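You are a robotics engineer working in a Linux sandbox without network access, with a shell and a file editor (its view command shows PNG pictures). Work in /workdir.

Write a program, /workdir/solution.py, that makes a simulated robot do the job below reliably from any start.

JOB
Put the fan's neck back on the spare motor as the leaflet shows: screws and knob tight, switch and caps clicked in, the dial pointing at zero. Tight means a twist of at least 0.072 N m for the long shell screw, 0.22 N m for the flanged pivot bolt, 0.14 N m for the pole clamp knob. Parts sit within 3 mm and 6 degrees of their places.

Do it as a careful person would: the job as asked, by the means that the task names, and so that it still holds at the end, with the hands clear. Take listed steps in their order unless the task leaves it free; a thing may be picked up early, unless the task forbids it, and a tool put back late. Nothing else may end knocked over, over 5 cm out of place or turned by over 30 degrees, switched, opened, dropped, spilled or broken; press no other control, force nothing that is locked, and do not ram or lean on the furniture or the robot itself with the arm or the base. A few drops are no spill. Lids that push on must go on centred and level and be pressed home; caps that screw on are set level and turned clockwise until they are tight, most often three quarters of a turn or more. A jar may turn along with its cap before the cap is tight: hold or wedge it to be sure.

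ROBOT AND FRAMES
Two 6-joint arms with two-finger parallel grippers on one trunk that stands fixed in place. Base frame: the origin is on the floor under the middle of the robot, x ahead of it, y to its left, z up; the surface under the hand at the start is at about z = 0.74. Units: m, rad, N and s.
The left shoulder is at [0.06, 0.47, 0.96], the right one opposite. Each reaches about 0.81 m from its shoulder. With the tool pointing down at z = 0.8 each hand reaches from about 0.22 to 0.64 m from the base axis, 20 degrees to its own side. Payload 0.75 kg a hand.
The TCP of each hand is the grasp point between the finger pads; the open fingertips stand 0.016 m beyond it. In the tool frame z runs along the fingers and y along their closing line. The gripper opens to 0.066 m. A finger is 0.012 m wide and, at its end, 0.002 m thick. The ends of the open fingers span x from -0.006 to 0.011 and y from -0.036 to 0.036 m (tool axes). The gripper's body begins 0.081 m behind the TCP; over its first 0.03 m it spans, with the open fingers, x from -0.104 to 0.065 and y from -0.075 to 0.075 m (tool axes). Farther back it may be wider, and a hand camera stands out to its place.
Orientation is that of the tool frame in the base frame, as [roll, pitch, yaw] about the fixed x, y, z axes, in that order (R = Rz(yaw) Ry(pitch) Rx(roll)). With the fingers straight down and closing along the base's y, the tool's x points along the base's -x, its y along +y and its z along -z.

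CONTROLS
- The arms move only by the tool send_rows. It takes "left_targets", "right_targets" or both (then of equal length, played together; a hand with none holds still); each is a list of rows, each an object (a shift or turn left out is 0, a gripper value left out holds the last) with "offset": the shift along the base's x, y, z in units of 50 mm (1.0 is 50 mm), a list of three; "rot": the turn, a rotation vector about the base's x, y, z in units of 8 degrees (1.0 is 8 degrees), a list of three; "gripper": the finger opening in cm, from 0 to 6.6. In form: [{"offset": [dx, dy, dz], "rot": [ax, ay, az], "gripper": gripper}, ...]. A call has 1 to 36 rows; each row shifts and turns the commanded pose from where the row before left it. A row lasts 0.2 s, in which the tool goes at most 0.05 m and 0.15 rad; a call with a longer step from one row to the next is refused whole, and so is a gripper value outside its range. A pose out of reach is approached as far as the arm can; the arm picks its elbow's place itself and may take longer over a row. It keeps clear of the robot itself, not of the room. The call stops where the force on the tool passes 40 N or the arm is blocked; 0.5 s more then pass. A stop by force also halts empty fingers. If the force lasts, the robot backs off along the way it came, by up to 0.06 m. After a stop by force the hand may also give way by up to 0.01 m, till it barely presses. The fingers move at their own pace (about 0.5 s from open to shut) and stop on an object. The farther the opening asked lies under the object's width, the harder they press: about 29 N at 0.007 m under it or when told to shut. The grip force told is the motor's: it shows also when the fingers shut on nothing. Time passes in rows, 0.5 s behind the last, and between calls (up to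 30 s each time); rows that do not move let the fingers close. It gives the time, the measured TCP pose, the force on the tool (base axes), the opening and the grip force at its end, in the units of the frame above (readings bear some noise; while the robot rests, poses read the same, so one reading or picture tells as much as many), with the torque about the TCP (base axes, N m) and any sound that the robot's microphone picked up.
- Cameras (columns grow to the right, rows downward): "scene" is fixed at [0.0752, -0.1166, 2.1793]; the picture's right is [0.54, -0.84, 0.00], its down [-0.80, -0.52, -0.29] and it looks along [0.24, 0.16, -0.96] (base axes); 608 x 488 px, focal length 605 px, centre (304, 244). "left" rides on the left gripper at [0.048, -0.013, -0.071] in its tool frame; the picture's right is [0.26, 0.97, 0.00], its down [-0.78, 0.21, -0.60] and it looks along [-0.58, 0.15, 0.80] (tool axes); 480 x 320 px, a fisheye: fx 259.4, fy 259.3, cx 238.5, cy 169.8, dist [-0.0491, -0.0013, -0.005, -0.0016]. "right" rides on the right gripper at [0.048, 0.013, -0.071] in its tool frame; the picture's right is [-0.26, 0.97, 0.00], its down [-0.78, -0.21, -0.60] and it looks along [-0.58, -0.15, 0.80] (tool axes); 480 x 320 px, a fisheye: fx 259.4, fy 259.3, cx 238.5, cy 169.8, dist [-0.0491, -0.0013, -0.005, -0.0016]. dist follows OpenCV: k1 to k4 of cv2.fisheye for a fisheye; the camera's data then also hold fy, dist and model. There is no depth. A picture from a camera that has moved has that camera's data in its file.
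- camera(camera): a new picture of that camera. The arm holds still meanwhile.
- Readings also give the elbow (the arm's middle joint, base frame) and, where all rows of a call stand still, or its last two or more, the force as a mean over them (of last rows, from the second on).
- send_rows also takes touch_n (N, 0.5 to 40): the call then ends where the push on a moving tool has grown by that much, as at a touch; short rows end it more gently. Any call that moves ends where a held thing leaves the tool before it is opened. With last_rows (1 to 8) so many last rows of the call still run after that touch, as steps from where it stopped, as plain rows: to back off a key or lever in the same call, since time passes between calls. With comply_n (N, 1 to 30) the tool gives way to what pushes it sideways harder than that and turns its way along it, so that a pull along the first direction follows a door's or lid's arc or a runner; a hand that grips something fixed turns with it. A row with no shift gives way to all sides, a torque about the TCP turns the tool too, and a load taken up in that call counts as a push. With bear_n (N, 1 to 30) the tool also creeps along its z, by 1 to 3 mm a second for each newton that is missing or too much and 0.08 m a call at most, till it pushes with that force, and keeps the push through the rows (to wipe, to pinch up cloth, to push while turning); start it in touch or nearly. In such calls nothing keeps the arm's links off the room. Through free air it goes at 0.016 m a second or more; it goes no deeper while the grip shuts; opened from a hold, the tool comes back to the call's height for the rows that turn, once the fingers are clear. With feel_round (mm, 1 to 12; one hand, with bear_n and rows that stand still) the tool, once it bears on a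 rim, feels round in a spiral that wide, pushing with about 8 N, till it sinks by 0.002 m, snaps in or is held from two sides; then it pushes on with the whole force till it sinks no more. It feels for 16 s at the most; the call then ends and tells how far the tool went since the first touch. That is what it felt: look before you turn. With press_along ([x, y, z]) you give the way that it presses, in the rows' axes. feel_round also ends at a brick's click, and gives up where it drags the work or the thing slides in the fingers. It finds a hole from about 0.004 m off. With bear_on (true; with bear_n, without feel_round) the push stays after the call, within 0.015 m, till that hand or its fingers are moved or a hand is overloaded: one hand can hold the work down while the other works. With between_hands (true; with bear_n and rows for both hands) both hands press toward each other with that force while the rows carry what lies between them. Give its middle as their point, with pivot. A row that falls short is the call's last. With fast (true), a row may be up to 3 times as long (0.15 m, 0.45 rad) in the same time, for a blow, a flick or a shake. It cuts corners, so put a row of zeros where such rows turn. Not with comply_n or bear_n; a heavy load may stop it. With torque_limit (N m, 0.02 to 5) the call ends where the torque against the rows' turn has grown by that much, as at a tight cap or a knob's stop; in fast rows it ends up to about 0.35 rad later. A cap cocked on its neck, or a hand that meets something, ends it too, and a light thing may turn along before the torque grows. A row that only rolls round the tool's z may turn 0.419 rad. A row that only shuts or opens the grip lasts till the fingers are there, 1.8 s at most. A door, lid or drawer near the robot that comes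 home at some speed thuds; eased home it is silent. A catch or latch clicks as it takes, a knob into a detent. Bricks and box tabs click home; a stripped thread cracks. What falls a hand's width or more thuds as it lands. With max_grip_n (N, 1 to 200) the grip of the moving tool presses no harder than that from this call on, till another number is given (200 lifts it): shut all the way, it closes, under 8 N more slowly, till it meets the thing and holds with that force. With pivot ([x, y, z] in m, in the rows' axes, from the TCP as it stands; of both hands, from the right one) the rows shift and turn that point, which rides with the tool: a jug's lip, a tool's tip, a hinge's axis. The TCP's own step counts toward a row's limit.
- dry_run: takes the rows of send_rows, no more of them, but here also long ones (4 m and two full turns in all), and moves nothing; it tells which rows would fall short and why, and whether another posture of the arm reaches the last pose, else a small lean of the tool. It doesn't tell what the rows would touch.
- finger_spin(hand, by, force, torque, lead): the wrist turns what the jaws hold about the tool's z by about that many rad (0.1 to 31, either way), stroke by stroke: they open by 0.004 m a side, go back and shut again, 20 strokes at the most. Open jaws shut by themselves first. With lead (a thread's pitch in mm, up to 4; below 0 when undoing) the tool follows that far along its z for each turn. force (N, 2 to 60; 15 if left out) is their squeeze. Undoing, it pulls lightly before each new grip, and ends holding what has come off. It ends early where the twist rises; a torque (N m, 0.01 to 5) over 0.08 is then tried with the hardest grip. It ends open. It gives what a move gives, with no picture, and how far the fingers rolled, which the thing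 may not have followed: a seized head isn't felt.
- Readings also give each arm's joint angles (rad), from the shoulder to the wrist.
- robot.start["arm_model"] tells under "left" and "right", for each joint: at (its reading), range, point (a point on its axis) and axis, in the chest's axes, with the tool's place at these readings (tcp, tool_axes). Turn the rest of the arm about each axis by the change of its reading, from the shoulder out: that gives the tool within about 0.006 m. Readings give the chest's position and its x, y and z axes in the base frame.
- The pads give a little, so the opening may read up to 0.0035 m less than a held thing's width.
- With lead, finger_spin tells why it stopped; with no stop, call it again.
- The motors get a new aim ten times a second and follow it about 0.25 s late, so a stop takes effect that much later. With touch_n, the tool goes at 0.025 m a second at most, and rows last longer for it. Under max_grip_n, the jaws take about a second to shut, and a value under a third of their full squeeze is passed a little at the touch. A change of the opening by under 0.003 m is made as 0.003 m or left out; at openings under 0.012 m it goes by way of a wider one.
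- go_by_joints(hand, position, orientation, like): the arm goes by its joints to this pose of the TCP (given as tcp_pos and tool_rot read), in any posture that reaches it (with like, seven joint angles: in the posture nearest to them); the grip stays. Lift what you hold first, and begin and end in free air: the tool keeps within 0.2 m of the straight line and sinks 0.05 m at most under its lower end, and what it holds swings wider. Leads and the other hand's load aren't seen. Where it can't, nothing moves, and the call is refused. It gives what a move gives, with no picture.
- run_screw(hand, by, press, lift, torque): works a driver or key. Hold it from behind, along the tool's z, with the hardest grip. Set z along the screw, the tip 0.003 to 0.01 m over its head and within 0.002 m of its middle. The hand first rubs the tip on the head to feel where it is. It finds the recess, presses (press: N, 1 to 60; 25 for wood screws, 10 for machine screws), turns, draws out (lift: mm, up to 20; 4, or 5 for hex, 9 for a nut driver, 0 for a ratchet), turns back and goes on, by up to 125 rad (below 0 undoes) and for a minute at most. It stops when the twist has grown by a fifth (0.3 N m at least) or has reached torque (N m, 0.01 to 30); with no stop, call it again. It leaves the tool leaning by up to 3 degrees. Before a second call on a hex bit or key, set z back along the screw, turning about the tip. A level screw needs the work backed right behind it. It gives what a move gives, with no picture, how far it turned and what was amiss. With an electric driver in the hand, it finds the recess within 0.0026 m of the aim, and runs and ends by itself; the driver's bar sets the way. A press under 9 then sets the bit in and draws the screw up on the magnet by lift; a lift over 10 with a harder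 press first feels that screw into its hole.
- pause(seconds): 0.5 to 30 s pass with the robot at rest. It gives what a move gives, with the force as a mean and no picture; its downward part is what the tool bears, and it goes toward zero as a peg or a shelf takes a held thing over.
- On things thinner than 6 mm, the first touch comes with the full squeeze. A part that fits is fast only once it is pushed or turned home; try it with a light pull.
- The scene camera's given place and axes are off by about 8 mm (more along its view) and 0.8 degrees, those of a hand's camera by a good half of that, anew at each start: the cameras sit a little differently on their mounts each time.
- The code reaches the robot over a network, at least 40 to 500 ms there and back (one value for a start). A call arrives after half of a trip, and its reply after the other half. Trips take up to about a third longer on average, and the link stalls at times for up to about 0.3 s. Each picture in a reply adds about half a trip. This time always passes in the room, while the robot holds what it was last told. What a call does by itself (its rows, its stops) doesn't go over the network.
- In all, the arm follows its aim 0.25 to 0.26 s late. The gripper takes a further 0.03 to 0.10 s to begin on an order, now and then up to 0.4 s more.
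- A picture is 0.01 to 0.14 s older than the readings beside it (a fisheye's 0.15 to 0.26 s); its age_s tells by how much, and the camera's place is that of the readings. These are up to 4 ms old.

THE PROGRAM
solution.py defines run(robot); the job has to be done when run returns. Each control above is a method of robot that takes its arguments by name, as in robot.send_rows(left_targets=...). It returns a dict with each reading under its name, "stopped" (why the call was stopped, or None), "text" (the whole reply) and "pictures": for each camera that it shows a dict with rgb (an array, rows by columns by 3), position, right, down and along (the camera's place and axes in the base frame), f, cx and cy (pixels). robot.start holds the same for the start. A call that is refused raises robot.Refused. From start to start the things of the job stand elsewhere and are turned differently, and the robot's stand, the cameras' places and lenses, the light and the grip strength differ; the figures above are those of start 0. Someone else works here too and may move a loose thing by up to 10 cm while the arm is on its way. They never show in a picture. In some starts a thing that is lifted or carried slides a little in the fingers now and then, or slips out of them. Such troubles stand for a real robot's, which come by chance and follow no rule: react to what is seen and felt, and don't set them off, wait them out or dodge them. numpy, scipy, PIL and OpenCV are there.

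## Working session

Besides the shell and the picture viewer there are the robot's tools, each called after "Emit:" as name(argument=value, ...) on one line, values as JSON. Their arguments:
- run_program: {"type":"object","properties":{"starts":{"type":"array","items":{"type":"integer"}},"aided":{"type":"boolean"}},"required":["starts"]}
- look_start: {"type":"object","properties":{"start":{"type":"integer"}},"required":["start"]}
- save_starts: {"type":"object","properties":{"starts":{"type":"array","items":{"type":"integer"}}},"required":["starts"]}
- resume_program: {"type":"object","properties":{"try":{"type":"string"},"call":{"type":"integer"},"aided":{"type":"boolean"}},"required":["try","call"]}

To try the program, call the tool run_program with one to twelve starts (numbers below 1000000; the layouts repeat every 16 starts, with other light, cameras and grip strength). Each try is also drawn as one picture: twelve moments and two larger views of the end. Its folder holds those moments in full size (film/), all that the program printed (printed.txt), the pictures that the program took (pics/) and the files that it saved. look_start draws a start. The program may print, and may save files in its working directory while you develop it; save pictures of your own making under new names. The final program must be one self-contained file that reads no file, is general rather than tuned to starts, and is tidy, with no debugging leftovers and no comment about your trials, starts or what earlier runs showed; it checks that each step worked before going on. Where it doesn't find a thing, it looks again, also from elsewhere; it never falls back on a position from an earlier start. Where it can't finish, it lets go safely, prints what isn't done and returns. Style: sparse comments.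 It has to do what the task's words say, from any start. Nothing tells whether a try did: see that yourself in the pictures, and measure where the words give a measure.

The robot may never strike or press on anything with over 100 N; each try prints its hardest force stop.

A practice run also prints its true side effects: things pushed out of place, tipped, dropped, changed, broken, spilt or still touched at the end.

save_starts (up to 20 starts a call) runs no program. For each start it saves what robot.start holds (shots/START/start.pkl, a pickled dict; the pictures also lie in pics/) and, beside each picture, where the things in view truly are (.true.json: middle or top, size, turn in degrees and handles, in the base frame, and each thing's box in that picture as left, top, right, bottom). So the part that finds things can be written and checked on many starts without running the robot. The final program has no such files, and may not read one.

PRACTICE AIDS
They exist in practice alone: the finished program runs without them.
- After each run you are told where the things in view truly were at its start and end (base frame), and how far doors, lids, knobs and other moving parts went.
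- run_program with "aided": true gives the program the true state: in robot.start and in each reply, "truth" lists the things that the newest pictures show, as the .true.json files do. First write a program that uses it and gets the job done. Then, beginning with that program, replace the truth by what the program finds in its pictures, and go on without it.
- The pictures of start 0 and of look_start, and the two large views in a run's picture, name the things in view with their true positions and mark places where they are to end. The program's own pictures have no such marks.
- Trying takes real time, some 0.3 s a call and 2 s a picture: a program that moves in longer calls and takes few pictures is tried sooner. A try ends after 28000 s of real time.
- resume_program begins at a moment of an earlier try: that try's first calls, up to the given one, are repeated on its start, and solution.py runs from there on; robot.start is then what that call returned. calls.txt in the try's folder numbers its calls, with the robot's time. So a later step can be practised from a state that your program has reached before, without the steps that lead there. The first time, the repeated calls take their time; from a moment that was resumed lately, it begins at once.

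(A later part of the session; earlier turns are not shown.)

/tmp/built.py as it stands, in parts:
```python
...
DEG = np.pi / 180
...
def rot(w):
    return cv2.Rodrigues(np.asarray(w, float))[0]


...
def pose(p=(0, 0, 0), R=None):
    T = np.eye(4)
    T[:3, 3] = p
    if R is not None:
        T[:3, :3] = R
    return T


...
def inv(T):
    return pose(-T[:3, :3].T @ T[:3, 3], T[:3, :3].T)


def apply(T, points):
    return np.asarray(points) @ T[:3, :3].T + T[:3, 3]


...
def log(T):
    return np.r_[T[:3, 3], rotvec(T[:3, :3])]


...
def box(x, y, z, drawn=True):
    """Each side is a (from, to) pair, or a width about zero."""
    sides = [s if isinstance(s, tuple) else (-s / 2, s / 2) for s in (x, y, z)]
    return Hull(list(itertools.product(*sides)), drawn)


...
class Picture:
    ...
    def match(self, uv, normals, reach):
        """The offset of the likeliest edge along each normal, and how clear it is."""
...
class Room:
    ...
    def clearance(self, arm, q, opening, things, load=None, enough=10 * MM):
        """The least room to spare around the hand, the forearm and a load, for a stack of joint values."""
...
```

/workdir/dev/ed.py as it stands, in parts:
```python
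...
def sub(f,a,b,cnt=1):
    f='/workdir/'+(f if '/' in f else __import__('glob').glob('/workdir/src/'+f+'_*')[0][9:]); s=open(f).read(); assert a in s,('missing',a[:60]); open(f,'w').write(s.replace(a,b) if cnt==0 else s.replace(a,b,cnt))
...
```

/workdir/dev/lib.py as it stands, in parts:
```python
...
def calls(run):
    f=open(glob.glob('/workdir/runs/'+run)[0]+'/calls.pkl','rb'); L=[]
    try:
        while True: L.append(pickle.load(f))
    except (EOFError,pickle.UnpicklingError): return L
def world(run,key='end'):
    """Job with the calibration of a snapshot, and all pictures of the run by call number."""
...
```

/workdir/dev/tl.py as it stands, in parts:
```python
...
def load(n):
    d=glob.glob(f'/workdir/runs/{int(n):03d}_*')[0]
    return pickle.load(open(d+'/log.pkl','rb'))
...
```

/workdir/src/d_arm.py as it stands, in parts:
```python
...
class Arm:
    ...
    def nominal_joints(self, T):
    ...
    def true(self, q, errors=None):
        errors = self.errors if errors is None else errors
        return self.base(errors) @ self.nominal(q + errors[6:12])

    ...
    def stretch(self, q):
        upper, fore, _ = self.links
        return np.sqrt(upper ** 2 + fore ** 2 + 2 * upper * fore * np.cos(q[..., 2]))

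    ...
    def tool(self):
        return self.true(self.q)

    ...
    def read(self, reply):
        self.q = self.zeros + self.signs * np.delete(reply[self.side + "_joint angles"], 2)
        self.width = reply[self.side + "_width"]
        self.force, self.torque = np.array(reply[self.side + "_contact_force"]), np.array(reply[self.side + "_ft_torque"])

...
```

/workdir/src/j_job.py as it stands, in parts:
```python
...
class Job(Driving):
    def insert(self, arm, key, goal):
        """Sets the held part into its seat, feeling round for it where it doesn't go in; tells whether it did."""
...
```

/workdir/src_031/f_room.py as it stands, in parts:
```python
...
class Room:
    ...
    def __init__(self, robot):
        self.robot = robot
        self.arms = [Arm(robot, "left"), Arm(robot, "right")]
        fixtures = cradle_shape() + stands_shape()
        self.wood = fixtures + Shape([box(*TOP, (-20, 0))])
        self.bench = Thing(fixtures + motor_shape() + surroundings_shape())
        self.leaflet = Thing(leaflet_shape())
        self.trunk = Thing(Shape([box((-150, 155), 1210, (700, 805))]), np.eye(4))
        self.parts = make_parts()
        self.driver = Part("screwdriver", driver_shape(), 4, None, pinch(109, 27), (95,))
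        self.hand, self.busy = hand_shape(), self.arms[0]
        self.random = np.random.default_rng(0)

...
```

```bash
cd /workdir/dev; export OMP_NUM_THREADS=1 OPENBLAS_NUM_THREADS=1; cat > s12.py <<'E'
# s12.py run a b key: per call driver tip rel. bench, joints, force
from lib import *
job,P=world(sys.argv[1],sys.argv[4]); a,b=map(int,sys.argv[2:4]); q0=None
for n,name,k,r in calls(sys.argv[1]):
    if a<=n<=b and 'clock' in r:
        arm=job.arms['right_targets' in k or k.get('hand')=='right']; arm.read(r); q0=arm.q if q0 is None else q0
        rows=k.get('left_targets') or k.get('right_targets') or []
        print(n,name[:2],len(rows),'%.1f'%r['clock'],(apply(inv(job.bench.T)@arm.tool,arm.grasp[:3,3])*1e3).round(1),((arm.q-q0)*1e3).round().astype(int),'F',arm.force.round().astype(int),'T',arm.torque.round(2),'w %.1f'%(arm.width*1e3),r['stopped'] or '', [l for l in r['text'].split('\n') if l.startswith('heard')])
E
python s12.py 033_start68 736 768 stow; ls ../runs/033_start68 ../runs/033_start68/film; cat ../runs/033_start68/printed.txt | tail
```

```text
736 go 0 943.9 [-71.4 -37.  122.2] [0 0 0 0 0 0] F [-5  2 -1] T [ 0.1   0.11 -0.02] w 29.7  []
738 se 4 945.5 [-72.6 -34.4 112. ] [  0  -7  44   5 -40  -1] F [14 -8  1] T [0.06 0.31 0.  ] w 29.7  []
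739 go 0 946.3 [-72.6 -34.4 112. ] [  0  -7  44   5 -40  -1] F [10 -6  3] T [ 0.21  0.11 -0.01] w 29.7  []
740 go 0 947.0 [-75.4 -33.  111.9] [  0  -7  44   5 -31  -1] F [-4  2 -4] T [-0.07 -0.3  -0.03] w 29.7  []
741 go 0 947.8 [-74.2 -33.6 112. ] [  0  -7  44   5 -35  -1] F [ 0  0 -1] T [0.04 0.27 0.02] w 29.7  []
742 go 0 948.6 [-74.2 -33.6 112. ] [  0  -7  44   5 -35  -1] F [ 0 -1 -1] T [0.08 0.32 0.05] w 29.7  []
743 go 0 949.3 [-73.2 -34.1 112. ] [  0  -7  44   5 -38  -1] F [ 4 -2  1] T [0.07 0.3  0.05] w 29.7  []
744 go 0 950.1 [-72.  -34.7 111.7] [  0  -7  45   5 -43  -1] F [ 8 -5  4] T [0.22 0.18 0.  ] w 29.7  []
745 go 0 950.9 [-72.  -33.1 108.6] [  2  -1  47   7 -45  -1] F [-6  4 -1] T [-0.18 -0.4  -0.01] w 29.7  []
746 go 0 951.7 [-72.1 -33.  108.2] [  2   0  47   7 -45  -1] F [-1  1  7] T [0.13 0.15 0.05] w 29.7  []
747 go 0 952.5 [-72.1 -33.  108.2] [  2   0  47   7 -45  -1] F [-6  4  7] T [-0.07  0.21  0.01] w 29.7  []
748 go 0 953.2 [-72.1 -33.  108.2] [  2   0  47   7 -45  -1] F [ 1  1 10] T [0.09 0.36 0.08] w 29.7  []
750 se 1 954.1 [-71.5 -34.7 108.2] [  2   0  47   7 -45 293] F [-4  2  7] T [-0.09 -0.1   0.02] w 29.7  []
751 se 1 954.8 [-71.9 -34.9 108.2] [  2   0  47  10 -42 564] F [-3  2  8] T [-0.2   0.11  0.06] w 29.7  []
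752 se 1 955.6 [-71.6 -34.9 108. ] [  2   2  45  15 -40 828] F [-6  4  6] T [-0.39 -0.15  0.03] w 29.7  []
753 se 1 956.3 [-72.5 -35.2 108. ] [   0    2   45   19  -38 1046] F [-5  3  7] T [-0.35 -0.11  0.04] w 29.7  []
754 se 1 957.1 [-72.1 -36.  108.3] [   0    2   44   22  -40 1304] F [-6  3  6] T [-0.16  0.08  0.06] w 29.7  []
755 se 1 957.9 [-72.6 -35.2 108.3] [  -1    2   44   29  -40 1599] F [-1  1 11] T [-0.09  0.5   0.12] w 29.7  []
756 se 1 958.6 [-73.2 -35.4 106.6] [  -1    6   44   31  -43 1849] F [-5  2  8] T [-0.03  0.27  0.04] w 29.7  []
757 se 1 959.4 [-73.1 -35.1 106.6] [   0    6   44   33  -47 2116] F [-3  1  9] T [-0.06  0.48  0.17] w 29.7  []
758 se 1 960.1 [-73.5 -35.  106.6] [  -1    6   44   35  -49 2316] F [-3  0 10] T [0.04 0.57 0.19] w 29.7  []
759 se 1 960.9 [-73.6 -34.6 106.6] [   0    6   44   35  -50 2421] F [ 0 -1 10] T [0.16 0.47 0.23] w 29.7  []
760 se 1 961.6 [-73.6 -34.6 106.6] [   0    6   44   35  -52 2522] F [-3  0 10] T [0.18 0.49 0.29] w 29.7  []
761 se 1 962.4 [-73.6 -34.6 106.6] [   0    6   44   35  -52 2531] F [ 0 -1  9] T [0.07 0.4  0.27] w 29.7  []
763 go 0 963.2 [-73.6 -34.6 106.6] [   0    6   44   35  -52 2533] F [ 2 -2  2] T [-0.28  0.01  0.04] w 29.7  []
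764 se 3 964.4 [-75.6 -30.5 114.1] [   4    6   19   38  -14 2533] F [  2  -1 -11] T [-0.2  -0.47  0.02] w 29.7  []
765 se 13 967.6 [-207.7 -286.3   63.9] [-621  348 -337   26   33 1068] F [-6 13 -1] T [0.2  0.17 0.05] w 29.7  []
766 go 0 968.3 [-207.3 -286.9   63.3] [-621  351 -340   26   33 1065] F [-7 14 -3] T [ 0.03  0.12 -0.02] w 29.7  []
768 se 16 972.4 [-173.2 -328.4   81.4] [1157  503  -92 1184  -80 2320] F [-11 -10   2] T [-0.07  0.04  0.33] w 65.9  []
../runs/033_start68:
calls.pkl
calls.txt
film
film.png
log.txt
ov
pics
printed.txt
solution.py
state_end.pkl
state_screw2.pkl
state_stow.pkl
state_turn_screw2.pkl
state_twirled.pkl
state_wield.pkl

../runs/033_start68/film:
00_0s.png
01_32s.png
02_80s.png
03_109s.png
04_176s.png
05_253s.png
06_315s.png
07_439s.png
08_541s.png
09_669s.png
10_914s.png
11_1009s.png
```

```bash
cd /workdir/dev; export OMP_NUM_THREADS=1 OPENBLAS_NUM_THREADS=1; cat > /tmp/a.py <<'E'
import sys; sys.path.insert(0,'/workdir/dev')
from lib import *
job,P=world('033_start68','stow')
for n in (749,762,767,770,777,782,798):
    if n in P:
        print(n,[(t['name'][:12],t['centre'],t['tilt'],t['yaw']) for t in P[n].truth or [] if any(w in t['name'] for w in ('shell','ring','sleeve','switch'))])
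ims=[cv2.resize(P[n].rgb[::-1,::-1,::-1],None,fx=1.5,fy=1.5) for n in (762,767,782,798) if n in P]
cv2.imwrite('/workdir/v/a.png',np.vstack([np.hstack(ims[:2]),np.hstack(ims[2:4])]))
E
python /tmp/a.py
```

```text
749 [('toothed tilt', [0.509, 0.33, 0.802], 0, -58.0), ('lower neck s', [0.428, 0.331, 0.803], 0, -91.0), ('black pole s', [0.363, 0.332, 0.816], 11, -91.0), ('upper neck s', [0.408, 0.331, 0.834], 0, -91.0), ('rotary speed', [0.437, 0.331, 0.827], 0, 89.0), ('long shell s', [0.438, 0.366, 0.828], 0, -93.0), ('long shell s', [0.437, 0.296, 0.827], 0, -12.0)]
762 [('toothed tilt', [0.509, 0.33, 0.802], 0, -58.0), ('lower neck s', [0.429, 0.331, 0.803], 0, -91.0), ('black pole s', [0.364, 0.333, 0.815], 11, -91.0), ('upper neck s', [0.409, 0.331, 0.834], 0, -91.0), ('rotary speed', [0.438, 0.331, 0.827], 0, 89.0), ('long shell s', [0.439, 0.366, 0.828], 0, -94.0), ('long shell s', [0.437, 0.296, 0.827], 0, -97.0)]
767 [('toothed tilt', [0.509, 0.33, 0.802], 0, -58.0), ('lower neck s', [0.425, 0.325, 0.809], 13, -93.0), ('black pole s', [0.357, 0.327, 0.816], 8, -94.0), ('upper neck s', [0.402, 0.32, 0.838], 13, -93.0), ('rotary speed', [0.431, 0.319, 0.833], 13, 87.0), ('long shell s', [0.433, 0.353, 0.841], 13, -96.0), ('long shell s', [0.429, 0.285, 0.826], 13, -100.0)]
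770 [('toothed tilt', [0.509, 0.33, 0.802], 0, -58.0), ('lower neck s', [0.425, 0.325, 0.809], 13, -93.0), ('black pole s', [0.357, 0.327, 0.816], 8, -94.0), ('upper neck s', [0.402, 0.32, 0.838], 13, -93.0), ('rotary speed', [0.431, 0.319, 0.833], 13, 87.0), ('long shell s', [0.433, 0.353, 0.841], 13, -96.0), ('long shell s', [0.429, 0.285, 0.826], 13, -100.0)]
777 [('toothed tilt', [0.509, 0.33, 0.802], 0, -58.0), ('lower neck s', [0.425, 0.325, 0.809], 13, -93.0), ('black pole s', [0.357, 0.327, 0.816], 8, -94.0), ('upper neck s', [0.402, 0.32, 0.838], 13, -93.0), ('rotary speed', [0.431, 0.319, 0.833], 13, 87.0), ('long shell s', [0.433, 0.353, 0.841], 13, -96.0), ('long shell s', [0.429, 0.285, 0.826], 13, -100.0)]
782 [('toothed tilt', [0.509, 0.33, 0.802], 0, -58.0), ('lower neck s', [0.425, 0.325, 0.809], 13, -93.0), ('black pole s', [0.357, 0.327, 0.816], 8, -94.0), ('upper neck s', [0.402, 0.32, 0.838], 13, -93.0), ('rotary speed', [0.431, 0.319, 0.833], 13, 87.0), ('long shell s', [0.429, 0.285, 0.826], 13, -100.0)]
798 [('toothed tilt', [0.509, 0.33, 0.802], 0, -58.0), ('lower neck s', [0.425, 0.325, 0.809], 13, -93.0), ('black pole s', [0.357, 0.327, 0.816], 8, -94.0), ('upper neck s', [0.402, 0.32, 0.838], 13, -93.0), ('rotary speed', [0.431, 0.319, 0.833], 13, 87.0), ('long shell s', [0.429, 0.285, 0.826], 13, -100.0)]
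```

View /workdir/runs/033_start68/film.png

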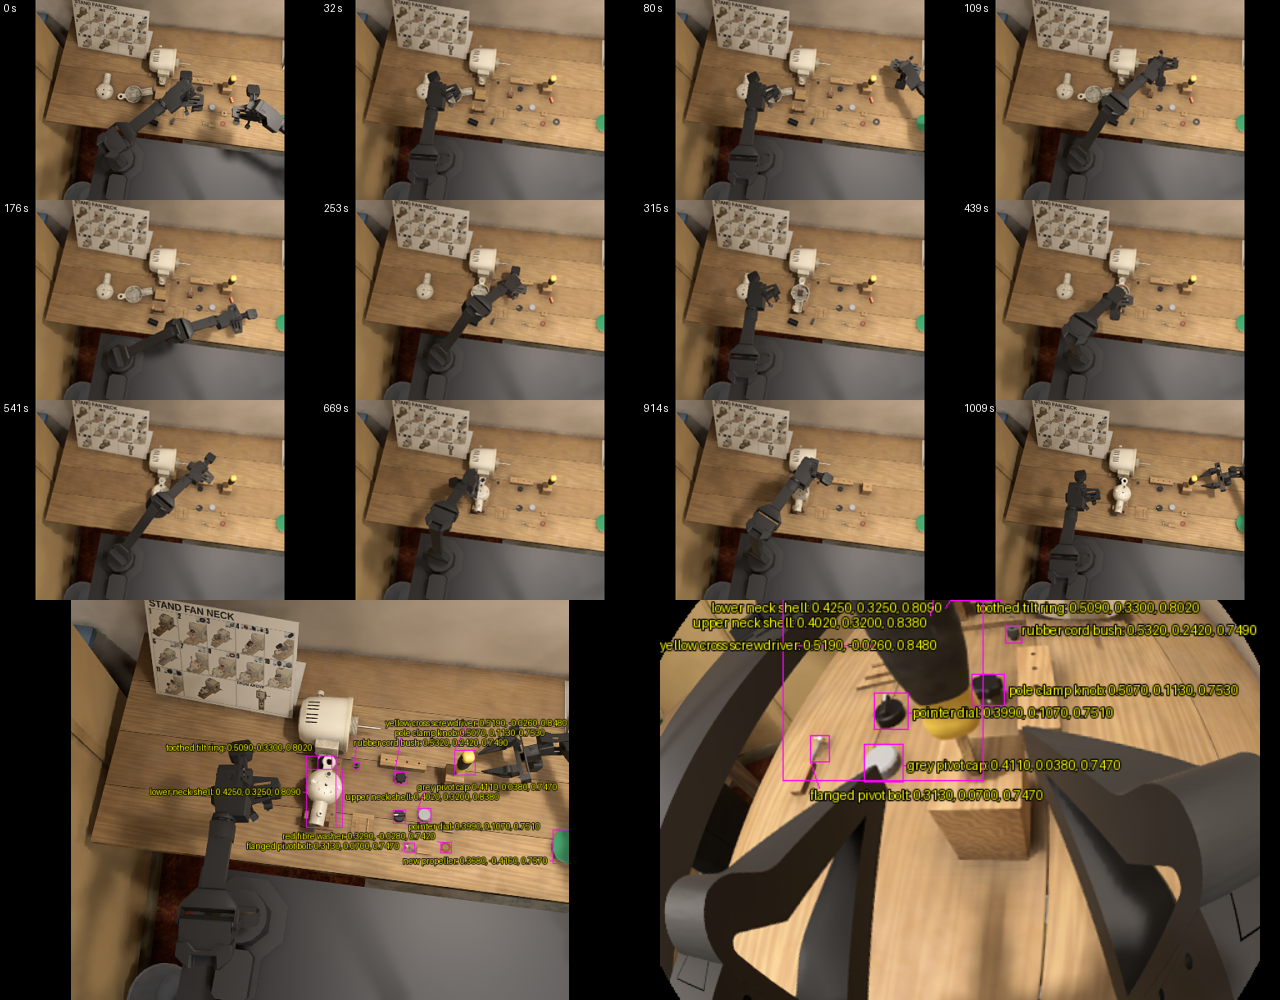

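```bash
cd /workdir/dev; export OMP_NUM_THREADS=1 OPENBLAS_NUM_THREADS=1; cat > /tmp/a.py <<'E'
import sys; sys.path.insert(0,'/workdir/dev')
from lib import *
from scipy.spatial.transform import Rotation as Ro
job,P=world('033_start68','stow'); arm=job.arms[0]; tip=arm.grasp[:3,3]; B=inv(job.bench.T)
for n,name,k,r in calls('033_start68'):
    if n<652 or n>766 or 'clock' not in r: continue
    q0=arm.q; arm.read(r)
    if name=='go_by_joints': T=pose(k['position'],Ro.from_euler('xyz',k['orientation']).as_matrix()); A=[T]
    else:
        A=[]
        for row in k['left_targets']:
            T=pose(T[:3,3]+np.array(row['offset'])*.05,rot(np.array(row['rot'])*8*DEG)@T[:3,:3]); A.append(T)
    if n in(653,654,685,686,710,711,733,734,763,764,765):
        for T_ in A[:4]:
            a=arm.nominal_joints(T_); print(n,'aim-q0',((a-q0)*1e3).round(),(apply(B@arm.true(a-arm.lag),tip)*1e3).round(1))
        print('   moved',((arm.q-q0)*1e3).round(),(apply(B@arm.tool,tip)*1e3).round(1),arm.force.round())
print(arm.lag*1e3)
E
python /tmp/a.py
```

```text
653 aim-q0 [ 794. -430.  466.  -14.  -95.   -1.] [-66.7  34.5 106.7]
   moved [ 791. -415.  474.  -11.  -94.   -2.] [-67.1  34.6 107.6] [-0.  1. -1.]
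654 aim-q0 [  1. -29. -24.  -2.  17.   2.] [-65.1  33.8 117.2]
654 aim-q0 [  1. -31. -35.  -2.  30.   3.] [-65.2  33.7 121.2]
654 aim-q0 [  1. -33. -46.  -2.  43.   4.] [-65.3  33.6 125.2]
   moved [  0.  -6. -29.  -1.  37.   4.] [-68.   34.6 118.5] [-0. -0. -8.]
685 aim-q0 [  2. -16.  -6.  -2.  -1.   1.] [-75.1 -42.6 109.6]
   moved [ 0.  0.  0. -2.  0.  3.] [-75.2 -43.4 110.8] [ 1. -1.  2.]
686 aim-q0 [  1. -31. -23.  -2.  15.   2.] [-73.3 -44.4 120.8]
686 aim-q0 [  1. -32. -34.  -2.  28.   2.] [-73.4 -44.4 124.8]
686 aim-q0 [  1. -34. -46.  -2.  41.   2.] [-73.5 -44.5 128.8]
   moved [  0.  -5. -21.   2.  30.   2.] [-76.6 -41.9 119.1] [ 1. -1. -8.]
710 aim-q0 [  2. -16.  -6.  -2.  -1.   1.] [-74.3 -37.4 106.3]
   moved [ 1. -2.  0.  0.  0.  3.] [-73.7 -37.2 108.3] [ 7. -5.  5.]
711 aim-q0 [  1. -31. -23.  -2.  15.   3.] [-71.8 -38.3 118.3]
711 aim-q0 [  1. -32. -34.  -2.  28.   5.] [-71.9 -38.5 122.3]
711 aim-q0 [  1. -34. -46.  -3.  40.   5.] [-72.  -38.6 126.3]
   moved [  2.  -6. -25.   0.  34.   5.] [-74.8 -35.7 118.2] [ 1. -1. -8.]
733 aim-q0 [  2. -16.  -6.  -2.  -1.   1.] [-74.8 -34.7 105.9]
   moved [ 0.  0. -2.  0.  0.  2.] [-73.8 -35.2 107.8] [ 2. -1.  1.]
734 aim-q0 [  1. -30. -23.  -2.  15.   3.] [-71.9 -36.3 117.7]
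734 aim-q0 [  1. -32. -34.  -2.  28.   5.] [-72.  -36.4 121.7]
734 aim-q0 [  1. -34. -46.  -2.  41.   5.] [-72.2 -36.5 125.7]
   moved [  0.  -4. -31.   0.  40.   0.] [-75.2 -34.4 118.7] [-1. -0. -7.]
763 aim-q0 [  2. -16.  -7.  -2.  -0.   1.] [-73.9 -34.5 105.5]
   moved [0. 0. 0. 0. 0. 2.] [-73.6 -34.6 106.6] [ 2. -2.  2.]
764 aim-q0 [  1. -30. -24.  -2.  16.   4.] [-71.8 -35.7 116.6]
764 aim-q0 [  1. -32. -35.  -3.  29.   5.] [-71.9 -35.9 120.6]
764 aim-q0 [  1. -34. -46.  -3.  41.   6.] [-72.1 -36.  124.6]
   moved [  4.   0. -25.   3.  38.   0.] [-75.6 -30.5 114.1] [  2.  -1. -11.]
765 aim-q0 [  1. -87. -13.  -3.  63.   4.] [-88.2 -24.7 143.6]
765 aim-q0 [ -68.  -26.  -51.   -6.   68. -160.] [-93.9 -54.1 130.8]
765 aim-q0 [-134.   10.  -89.   -6.   73. -315.] [-99.5 -82.5 127.3]
765 aim-q0 [-199.   45. -127.   -7.   78. -467.] [-107.2 -110.3  123.6]
   moved [ -625.   342.  -356.   -12.    47. -1465.] [-207.7 -286.3   63.9] [-6. 13. -1.]
[  1.61 -18.38  -6.79  -1.66  -0.44   1.33]
```

```bash
cd /workdir/dev; export OMP_NUM_THREADS=1 OPENBLAS_NUM_THREADS=1
cat ed.py; cat L; grep -n -B2 -A2 refused ../runs/032_start64/log.txt | cut -c1-200 | head -30; cat > /tmp/a.py <<'E'
import pickle,glob
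for d in sorted(glob.glob('/workdir/runs/032*')):
    S=pickle.load(open(d+'/state_turn_screw1.pkl','rb'))
    print(d[-2:],[(t['name'][:8],t['tilt'],t['yaw']) for t in S['truth'] if any(w in t['name'] for w in ('switch','termin','capac','sleeve'))])
E
python /tmp/a.py
```

```text
import re
def sub(f,a,b,cnt=1):
    f='/workdir/'+(f if '/' in f else __import__('glob').glob('/workdir/src/'+f+'_*')[0][9:]); s=open(f).read(); assert a in s,('missing',a[:60]); open(f,'w').write(s.replace(a,b) if cnt==0 else s.replace(a,b,cnt))
def put(f,name,text):
    """Replaces the def/class of that name (at the indentation of text)."""
    f='/workdir/'+(f if '/' in f else __import__('glob').glob('/workdir/src/'+f+'_*')[0][9:]); s=open(f).read()
    m=re.search(r'^( *)(def|class) %s\b.*\n(?:(?:\1 .*)?\n)*'%name,s,re.M); assert m,name
    old=m.group(0); tail=old[len(old.rstrip('\n')):]
    open(f,'w').write(s[:m.start()]+(text.strip('\n')+tail if text.strip() else '')+s[m.end():])
#!/bin/bash
# L run from to [exclude]
sed -n "/${2:-.}/,/${3:-STEP end}/p" /workdir/runs/$1/log.txt | sed 's/.*Fz-\?[0-9]*;//' | grep -v "${4:-settled}" | cut -c1-${W:-170}
173-548 846s grasp right shell screw n 102 score 0.42 moved -0.3,-0.1,-0.5 2.2,-4.3,0.0 est-true 0.5,0.1,0.5 tilt 5/4 yaw 0/-90.0 0.42 0.43
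174-552 854s settled -1.4,-0.3,10.5 rot 0.8,0.1,-0.1 F -1.0,-0.7,3.2 w 7.8 z 65.0
175:552 854s refused it found no way there; nothing moved
176:   s -0.6,3.1,11.5 Fz4;553 856s refused it found no way there; nothing moved
177:   s -0.6,3.1,11.5 Fz3;554 857s refused it found no way there; nothing moved
178:   s -0.6,3.1,11.5 Fz4;555 858s refused it found no way there; nothing moved
179:   s -0.8,2.0,10.0 Fz4;556 859s refused it found no way there; nothing moved
180:   s -1.0,2.4,10.0 Fz4;557 860s refused it found no way there; nothing moved
181:   s -1.0,2.4,10.0 Fz3;558 861s refused it found no way there; nothing moved
182:   s -1.0,2.4,10.0 Fz3;559 862s refused it found no way there; nothing moved
183:   s -1.0,2.4,10.0 Fz4;560 864s refused it found no way there; nothing moved
184:   s -1.0,2.4,10.0 Fz2;561 865s refused it found no way there; nothing moved
185:   s -1.0,2.4,10.0 Fz3;562 866s refused it found no way there; nothing moved
186:   s -1.0,2.2,9.5 Fz2;563 867s refused it found no way there; nothing moved
187:   s -1.0,2.2,9.5 Fz3;564 868s refused it found no way there; nothing moved
188:   s -1.0,2.2,9.5 Fz3;565 870s refused it found no way there; nothing moved
189-   s -1.0,2.2,9.5 Fz2;568 874s TEXT heard: thud, thud, thud, thud
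190-570 876s refine right shell screw n 47 score 0.02 moved -0.9,1.3,-0.0 -0.0,-0.0,-0.4 est-true -189.9,-160.1,-88.5 tilt 87/0 yaw -149/-136.0Traceback (most recent call last):
  File "/tmp/a.py", line 3, in <module>
    S=pickle.load(open(d+'/state_turn_screw1.pkl','rb'))
                  ~~~~^^^^^^^^^^^^^^^^^^^^^^^^^^^^^^^^^
FileNotFoundError: [Errno 2] No such file or directory: '/workdir/runs/032_start64/state_turn_screw1.pkl'
```

```bash
cd /workdir/dev; export OMP_NUM_THREADS=1 OPENBLAS_NUM_THREADS=1; cat > /tmp/a.py <<'E'
import sys; sys.path.insert(0,'/workdir/dev')
from lib import *
for d in sorted(glob.glob('/workdir/runs/032*')):
    S=pickle.load(open(d+'/state_upper.pkl','rb'))
    print(d[-2:],[(t['name'][:8],t['tilt'],t['yaw']) for t in S['truth'] if any(w in t['name'] for w in ('switch','termin','capac','sleeve'))])
for run,a,b in (('032_start64',548,556),('033_start68',769,774)):
  job,P=world(run)
  for n,name,k,r in calls(run):
    if a<=n<=b and 'clock' in r:
        for arm in job.arms: arm.read(r)
        arm=job.arms[1]
        print(n,name[:2],arm.q.round(3),(arm.tool[:3,3]*1e3).round(),arm.tool[:3,2],'L',(job.arms[0].tool[:3,3]*1e3).round(),[l for l in r['text'].split('\n') if not re.match('(head|left_|right_|chest|clock|truth)',l)], k.get('right_targets',[0])[-1] if n in(553,772) else '')
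print(arm.limits)
E
python /tmp/a.py; grep -c refused ../runs/03[23]*/log.txt
```

```text
64 [('black ca', 0, -91.0), ('orange t', 0, -91.0), ('black po', 1, 89.0), ('rotary s', 0, 90.0)]
65 [('black ca', 0, 90.0), ('orange t', 0, 90.0), ('black po', 34, -84.0), ('rotary s', 0, 0.0)]
66 [('black ca', 0, -91.0), ('orange t', 0, 90.0), ('black po', 12, 89.0), ('rotary s', 0, 89.0)]
67 [('black ca', 0, 90.0), ('orange t', 0, 89.0), ('black po', 88, 89.0), ('rotary s', 0, 90.0)]
68 [('black ca', 0, 90.0), ('orange t', 0, -90.0), ('black po', 6, -90.0), ('rotary s', 0, 90.0)]
77 [('black ca', 0, -91.0), ('orange t', 0, -91.0), ('black po', 0, -91.0), ('rotary s', 0, 178.0)]
549 se [ 1.36 -0.79  1.46 -0.69  0.78  1.55] [249.  -1. 820.] [ 0.48  0.13 -0.87] L [ 300.  468. 1011.] ["right joints allow a turn about the tool's z of: [1.396, -4.538]"] 
550 go [ 1.36 -0.78  1.46 -0.69  0.78  1.54] [249.  -1. 818.] [ 0.48  0.13 -0.87] L [ 300.  468. 1011.] [] 
551 se [ 1.36 -0.76  1.45 -0.71  0.76  1.57] [250.   3. 809.] [ 0.48  0.14 -0.86] L [ 300.  468. 1011.] ["right joints allow a turn about the tool's z of: [1.047, -1.047]"] 
552 se [ 1.36 -0.75  1.45 -0.71  0.75  1.57] [250.   3. 805.] [ 0.48  0.14 -0.87] L [ 300.  468. 1011.] ["right joints allow a turn about the tool's z of: [0.698, 0.0]"] 
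553 se [ 1.36 -0.75  1.45 -0.71  0.75  1.57] [250.   3. 805.] [ 0.48  0.14 -0.87] L [ 300.  468. 1011.] ["right joints allow a turn about the tool's z of: [0.698, 0.0]"] {'offset': [-0.00218817, -0.010096446, -0.03196058], 'rot': [-0.022398318, 0.004854314, -0.0]}
554 se [ 1.36 -0.75  1.45 -0.71  0.75  1.57] [250.   3. 805.] [ 0.48  0.14 -0.87] L [ 300.  468. 1011.] ["right joints allow a turn about the tool's z of: [0.698, 0.0]"] 
555 se [ 1.36 -0.75  1.45 -0.71  0.75  1.57] [250.   3. 805.] [ 0.48  0.14 -0.87] L [ 300.  468. 1011.] ["right joints allow a turn about the tool's z of: [0.698, 0.0]"] 
556 se [ 1.36 -0.75  1.46 -0.71  0.75  1.57] [250.   2. 804.] [ 0.48  0.14 -0.87] L [ 300.  468. 1011.] ["right joints allow a turn about the tool's z of: [0.698, 0.0]"] 
769 go [ 0.65 -0.69  1.21  1.31  1.35  1.11] [313. -24. 932.] [-0.53  0.76 -0.37] L [275.  27. 956.] [] 
771 se [ 0.76 -0.64  1.19  1.36  1.26  1.1 ] [284.  18. 913.] [-0.53  0.76 -0.37] L [275.  27. 956.] ["right joints allow a turn about the tool's z of: [1.92, -4.014]"] 
772 se [ 0.76 -0.65  1.19  1.36  1.26  1.11] [283.  18. 913.] [-0.53  0.76 -0.37] L [275.  27. 956.] ["right joints allow a turn about the tool's z of: [1.92, -4.014]"] {'offset': [-0.027263809, -0.041183137, 0.25906977], 'rot': [0.083560024, -0.040306728, 0.002883744]}
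773 se [ 0.76 -0.65  1.19  1.37  1.26  1.1 ] [283.  18. 915.] [-0.53  0.76 -0.36] L [275.  27. 957.] ["right joints allow a turn about the tool's z of: [1.92, -4.014]"] 
774 se [ 0.76 -0.65  1.2   1.37  1.26  1.1 ] [283.  18. 915.] [-0.53  0.76 -0.36] L [275.  27. 957.] ["right joints allow a turn about the tool's z of: [1.92, -4.014]"] 
[[-3.   -3.19 -0.11 -3.01 -1.78 -3.  ]
 [ 3.   -0.16  2.86  3.    2.15  3.01]]
../runs/032_start64/log.txt:14
../runs/032_start65/log.txt:4
../runs/032_start66/log.txt:0
../runs/032_start67/log.txt:0
../runs/032_start68/log.txt:0
../runs/032_start77/log.txt:0
../runs/033_start68/log.txt:2
```

```bash
cd /workdir/dev; export OMP_NUM_THREADS=1 OPENBLAS_NUM_THREADS=1; grep refused ../runs/032_start65/log.txt | cut -c1-100; cat > /tmp/a.py <<'E'
import sys; sys.path.insert(0,'/workdir/dev')
from lib import *
for run in ('032_start64','032_start65'):
  job,P=world(run); N=[int(x) for x in re.findall(r'(\d+) \d+s refused',open(f'/workdir/runs/{run}/log.txt').read())][:4]
  for n,name,k,r in calls(run):
    if n in N and 'clock' in r:
        for arm in job.arms: arm.read(r)
        arm=job.arms['right_targets' in k or k.get('hand')=='right']
        print(n,arm.side,arm.q.round(3),(arm.tool[:3,3]*1e3).round(),job.clearance(arm,arm.q[None],arm.width,[(job.trunk.shape,job.trunk.T)],enough=0.04)*1e3,arm.stretch(arm.q))
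E
python /tmp/a.py; cat t3.py
```

```text
235 364s refused it found no way there; nothing moved
360 556s refused it found no way there; nothing moved
363 559s refused it found no way there; nothing moved
   s 1.3,2.2,17.0 Fz4;364 560s refused it found no way there; nothing moved
552 right [ 1.36 -0.75  1.45 -0.71  0.75  1.57] [250.   3. 805.] [25.97] 0.4528316875528932
553 right [ 1.36 -0.75  1.45 -0.71  0.75  1.57] [250.   3. 805.] [25.97] 0.4528316875528932
554 right [ 1.36 -0.75  1.45 -0.71  0.75  1.57] [250.   3. 805.] [25.97] 0.4528316875528932
555 right [ 1.36 -0.75  1.45 -0.71  0.75  1.57] [250.   3. 805.] [25.97] 0.4528316875528932
235 left [-1.41 -0.67  1.35  1.05  0.95 -2.11] [280. -16. 823.] [18.94] 0.4731199008555194
360 right [ 1.36 -0.35  0.72 -0.55  0.68  0.96] [265. 172. 794.] [18.92] 0.5665300815607333
363 right [ 1.36 -0.32  0.71 -0.57  0.66  0.99] [269. 176. 787.] [21.01] 0.5685441831094994
364 right [ 1.36 -0.32  0.71 -0.56  0.66  0.99] [269. 176. 787.] [20.86] 0.5684394552558757
import lib
from lib import *
tl=lambda T:round(angle(T[:3,2],-EZ))
def leg(room,p,take,stops,seats):
    arm=take.arm; grasp=inv(take.tool)@p.T; sl=round(np.degrees(np.arcsin(abs(take.tool[2,1])))); ex=take.opening-p.widths[take.grip]-.007
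    txt='%s%d'%(arm.side[0].upper(),tl(take.tool))+('[s%d+%d]'%(sl,ex*1e3) if ex>.001 else '')+'*'*int(p.dislikes[take.grip]>.4)
    arm.q=room.parked(arm)
    try: room.way(arm,arm.joints(room.hover(arm,take.tool,take.opening,.03)),take.opening)
    except Trouble: txt+='NOWAY'
    poses,rem=(seats[None],np.zeros(1)) if stops is None else (stops[0],stops[2])
    tools=poses@inv(grasp); c=room.effort(arm,lifted(np.concatenate(tools),.002),take.opening-.003,room.things(p),32).reshape(len(poses),-1)+np.minimum(rem,30)[:,None]
    if not np.isfinite(c.min()): raise Trouble(txt+'nodown')
    i=np.unravel_index(c.argmin(),c.shape); p.T=poses[i]; rest=p.resting(p.T)
    if stops is not None and abs(rest[2,2]-p.T[2,2])>.01: p.T=pose([*p.T[:2,3],TABLE])@turn(EZ,heading(p.T[:3,2]))@rest
    return txt+'/%d'%tl(tools[i])
for s in map(int,sys.argv[1:]):
    d,truth=shot(s); room=Job(Stub(d)); fill(room,truth); room.driver.T=room.bench.T@DRIVER_HOLE; out=[]; t0=time.time()
    for k,T in pickle.load(open(f'found/found{s+32}.pkl','rb')).items():
        if T is not None and 'screw' not in k: room.parts[k].T=T
    for k,seat in SEATS.items():
        if k=='lower':
            L=room.bench.T@seat.T; ghost=[(room.parts['lower'].shape,L),(room.parts['upper'].shape,L@SEATS['upper'].T)]; fixed=room.things(*room.parts.values())
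            for kk,p in room.parts.items():
                if kk in('ring','lower','screw1','screw2') or room.distance(apply(p.T,p.points),ghost,.13).min()>=.13: continue
                a,b=room.snatch(p,fixed).cost,room.snatch(p,fixed+ghost[:1+(list(SEATS).index(kk)>6)]).cost
                if b>a+1.5:
                    take=room.snatch(p,room.things(p)); out.append('EARLY %s %.1f %.1f %.1f '%(kk,a,b,take.cost))
                    if take.arm: out[-1]+=leg(room,p,take,room.stops(p,L[None],room.things(p)+ghost,(.3,.38,-.25)),None)
        p=room.parts[k]; S=(room.parts[seat.base] if seat.base else room.bench).T@seat.T; txt=k[:4]+':'; worst=0
        try:
            for i in range(5):
                seats=lifted(S,seat.drop)@p.turns
                take,stops=room.route(p,seats); worst=max(worst,take.cost)
                if not np.isfinite(take.cost): raise Trouble('')
                txt+=leg(room,p,take,stops,seats)
                if stops is None: break
        except Trouble as e: txt+=str(e)+'!!!'; worst=99
        p.T=S
        if worst>float(os.environ.get('W',4)) or '[' in txt or 'NOWAY' in txt: out.append(txt+'(%.0f)'%worst)
    print(s,*out,'%.1fs'%(time.time()-t0),flush=True)
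```

```bash
cd /workdir/dev; export OMP_NUM_THREADS=1 OPENBLAS_NUM_THREADS=1; cp -r ../src ../src_033; python - <<'E'
from ed import *
sub('f','box((-150, 155), 1210, (700, 805))','box((-150, 182), 1260, (700, 832))')
E
(python t3.py 0 1 2 3 4 5 6 7 > /tmp/t3a.txt 2>&1 &) ; python t3.py 8 9 10 11 12 13 14 15 > /tmp/t3b.txt 2>&1; sleep 5; cat /tmp/t3a.txt /tmp/t3b.txt; cat t5.py t6.py
```

```text
0 EARLY bolt 0.5 2.4 0.5 L4/4 swit:L8[s8+2]/8L45/45(4) term:R31[s9+2]/31L0/0(1) 33.8s
1 capa:R38/38L0/0(4) 25.8s
2 swit:L45/45(4) bolt:L17*/3L41/30(6) 33.1s
3 swit:L0/0L45/45(5) bolt:L27[s6+1]/27L41/30(3) 33.5s
4 swit:L1/0L45/45(5) 22.1s
5 EARLY bolt 2.7 inf 2.6 L21[s2+2]*/7 swit:R8/8L45/45(5) 104.3s
6 swit:L45/45(4) capa:L23[s3+5]/23L0/0(2) bolt:L36[s5+2]*/12L41/30(4) knob:R32/34R23/16L22/30(7) 39.0s
8 swit:L0/0L45/45(5) slee:L45[s5+5]/42L0/0(3) bolt:R4/4L41/30(4) 38.7s
9 swit:L10[s6+1]/10L45/45(4) bolt:R5/4L41/30(4) knob:L45/45(4) 32.9s
10 swit:R8[s8+2]/8R45/45(4) capa:R15[s4+1]/16L0/0(0) slee:R31[s9+4]*/28L0/0(3) 43.8s
11 swit:L30/60(5) bolt:L2*/0L41/30(6) knob:L53*/42R15/23L22/30(10) 36.3s
12 swit:L10[s6+1]/10L45/45(4) slee:!!!(99) knob:R38/15L30/23(5) 43.9s
13 swit:R0/0R45/45(5) 34.1s
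14 EARLY switch 0.4 2.1 0.4 L7/8 swit:L45/45(4) capa:L45/45(5) bolt:R12*/12L34/38(6) 45.3s
15 swit:L45/45(4) bolt:R17*/3L41/30(6) 35.0s
from lib import *
ims=[]
for s in (0,2,3,5,6,7,8,9,10,11,12,14):
    d,truth=shot(s); room=Room(Stub(d)); fill(room,truth)
    for k,T in pickle.load(open(f'found/found{s+32}.pkl','rb')).items():
        if T is not None and 'screw' not in k: room.parts[k].T=T
    B=room.bench.T[:2,3]; pts=lattice(B+(-.29,-.45),B+(.25,.25),.0015); im=np.full(pts.shape,255,'u1')
    for z in (.002,.005,.011,.02,.04,.06,.09,.12):
        for k,t in [('bench',room.bench),*room.parts.items()]:
            m=room.distance(pts+z*EZ,[(t.shape,t.T)],.002)<.0005
            im[m]=(1-z/.14)*200 if k=='bench' else dict(bolt=(0,0,255),knob=(255,0,0),switch=(0,160,0),sleeve=(200,0,200),terminal=(0,140,255)).get(k,(200,220,120))
    ims.append(lab(np.ascontiguousarray(im[::-1,::-1]),str(s)))
show(grid(ims,4))
from lib import *
for a in sys.argv[1:]:
    s,key=a.split(':'); s=int(s)
    d,truth=shot(s); room=Room(Stub(d)); fill(room,truth)
    for k,T in pickle.load(open(f'found/found{s+32}.pkl','rb')).items():
        if T is not None and 'screw' not in k: room.parts[k].T=T
    p=room.parts[key]; things=room.things(*[q for k,q in room.parts.items() if not('screw' in k and key=='sleeve')]); print(s,key,apply(inv(room.bench.T)@p.T,p.shape.middle)*1e3,heading(p.T[:3,2]))
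    def eff(arm,tools,op,things,sl):
        q=arm.joints(tools); ids=np.flatnonzero(arm.allows(q)&(tools[:,2,2]<-.3))
        if len(ids):
            sp=np.concatenate([room.clearance(arm,q[i],op[i],things) for i in np.array_split(ids,1+len(ids)//2000)])
            for i,v in zip(ids[np.argsort(-sp)[:2]],-np.sort(-sp)):
                P=apply(tools[i],HAND[:,:3]+HAND[:,3:4]*EY*op[i]); g=np.minimum(room.distance(P,things,.06),P[:,2]-TABLE)-HAND[:,4]; j=g.argmin()
                print('  ',arm.side,'spare %.1f above %.1f tilt %.0f az %.0f slope %.0f stretch %.3f w %.0f'%(v*1e3,room.clearance(arm,arm.joints(lifted(tools[i:i+1],.035)),op[i],things)[0]*1e3,angle(tools[i][:3,2],-EZ),heading(tools[i][:3,2]),np.degrees(np.arcsin(tools[i][2,1])),arm.stretch(q[i]),op[i]*1e3),HAND[j,:3]*1e3,(apply(inv(room.bench.T),P[j])*1e3).round(),'q5 %.1f'%q[i,5])
        return np.full(len(tools),np.inf)
    room.effort=eff; room.snatch(p,things)
```

```bash
cd /workdir/dev; export OMP_NUM_THREADS=1 OPENBLAS_NUM_THREADS=1; sleep 20; tail -1 /tmp/t3a.txt; python t5.py; python t6.py 12:sleeve | sort -k3 -n -r | head -12
```

```text
7 swit:L7/8L45/45(5) bolt:L45*/45L34/38(12) knob:R55[s21+7]/8L22/30(6) 30.9s
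12 sleeve [ 118.66 -147.65   15.56] -80.70967128066448
   left spare -1.0 above 0.7 tilt 51 az -8 slope 27 stretch 0.583 w 66 [-3.4 -2.  15.6] [ 108. -121.   -0.] q5 1.2
   left spare -1.0 above 0.2 tilt 51 az -9 slope 27 stretch 0.582 w 66 [-3.4 -2.  15.6] [ 108. -121.   -0.] q5 1.2
   left spare -1.0 above -0.8 tilt 51 az -9 slope 26 stretch 0.582 w 66 [-3.4 -2.  15.6] [ 109. -121.   -0.] q5 1.3
   left spare -1.1 above 0.5 tilt 51 az -9 slope 27 stretch 0.583 w 66 [-3.4 -2.  15.6] [ 108. -121.   -1.] q5 1.2
   left spare -1.2 above -1.0 tilt 56 az -6 slope -24 stretch 0.580 w 66 [ -93.   12. -100.] [ 75. -86. 149.] q5 -2.0
   left spare -1.3 above -1.0 tilt 52 az -12 slope 29 stretch 0.576 w 66 [-3.4 -2.  15.6] [ 109. -122.   -1.] q5 1.2
   left spare -1.6 above 0.6 tilt 51 az -8 slope 27 stretch 0.583 w 66 [-3.4 -2.  15.6] [ 108. -121.   -1.] q5 1.2
   left spare -2.0 above -2.0 tilt 51 az -10 slope 27 stretch 0.580 w 66 [ 15. -34. -88.] [ 35. -70.  62.] q5 1.3
   left spare -2.2 above -1.0 tilt 56 az -6 slope -24 stretch 0.579 w 66 [ -93.   12. -100.] [ 75. -85. 147.] q5 -2.0
   left spare -2.3 above -2.3 tilt 51 az -11 slope 27 stretch 0.579 w 66 [ 15. -34. -88.] [ 35. -69.  61.] q5 1.2
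   left spare -2.3 above -2.3 tilt 50 az -9 slope 25 stretch 0.582 w 66 [ 15. -34. -88.] [ 35. -71.  64.] q5 1.3
```

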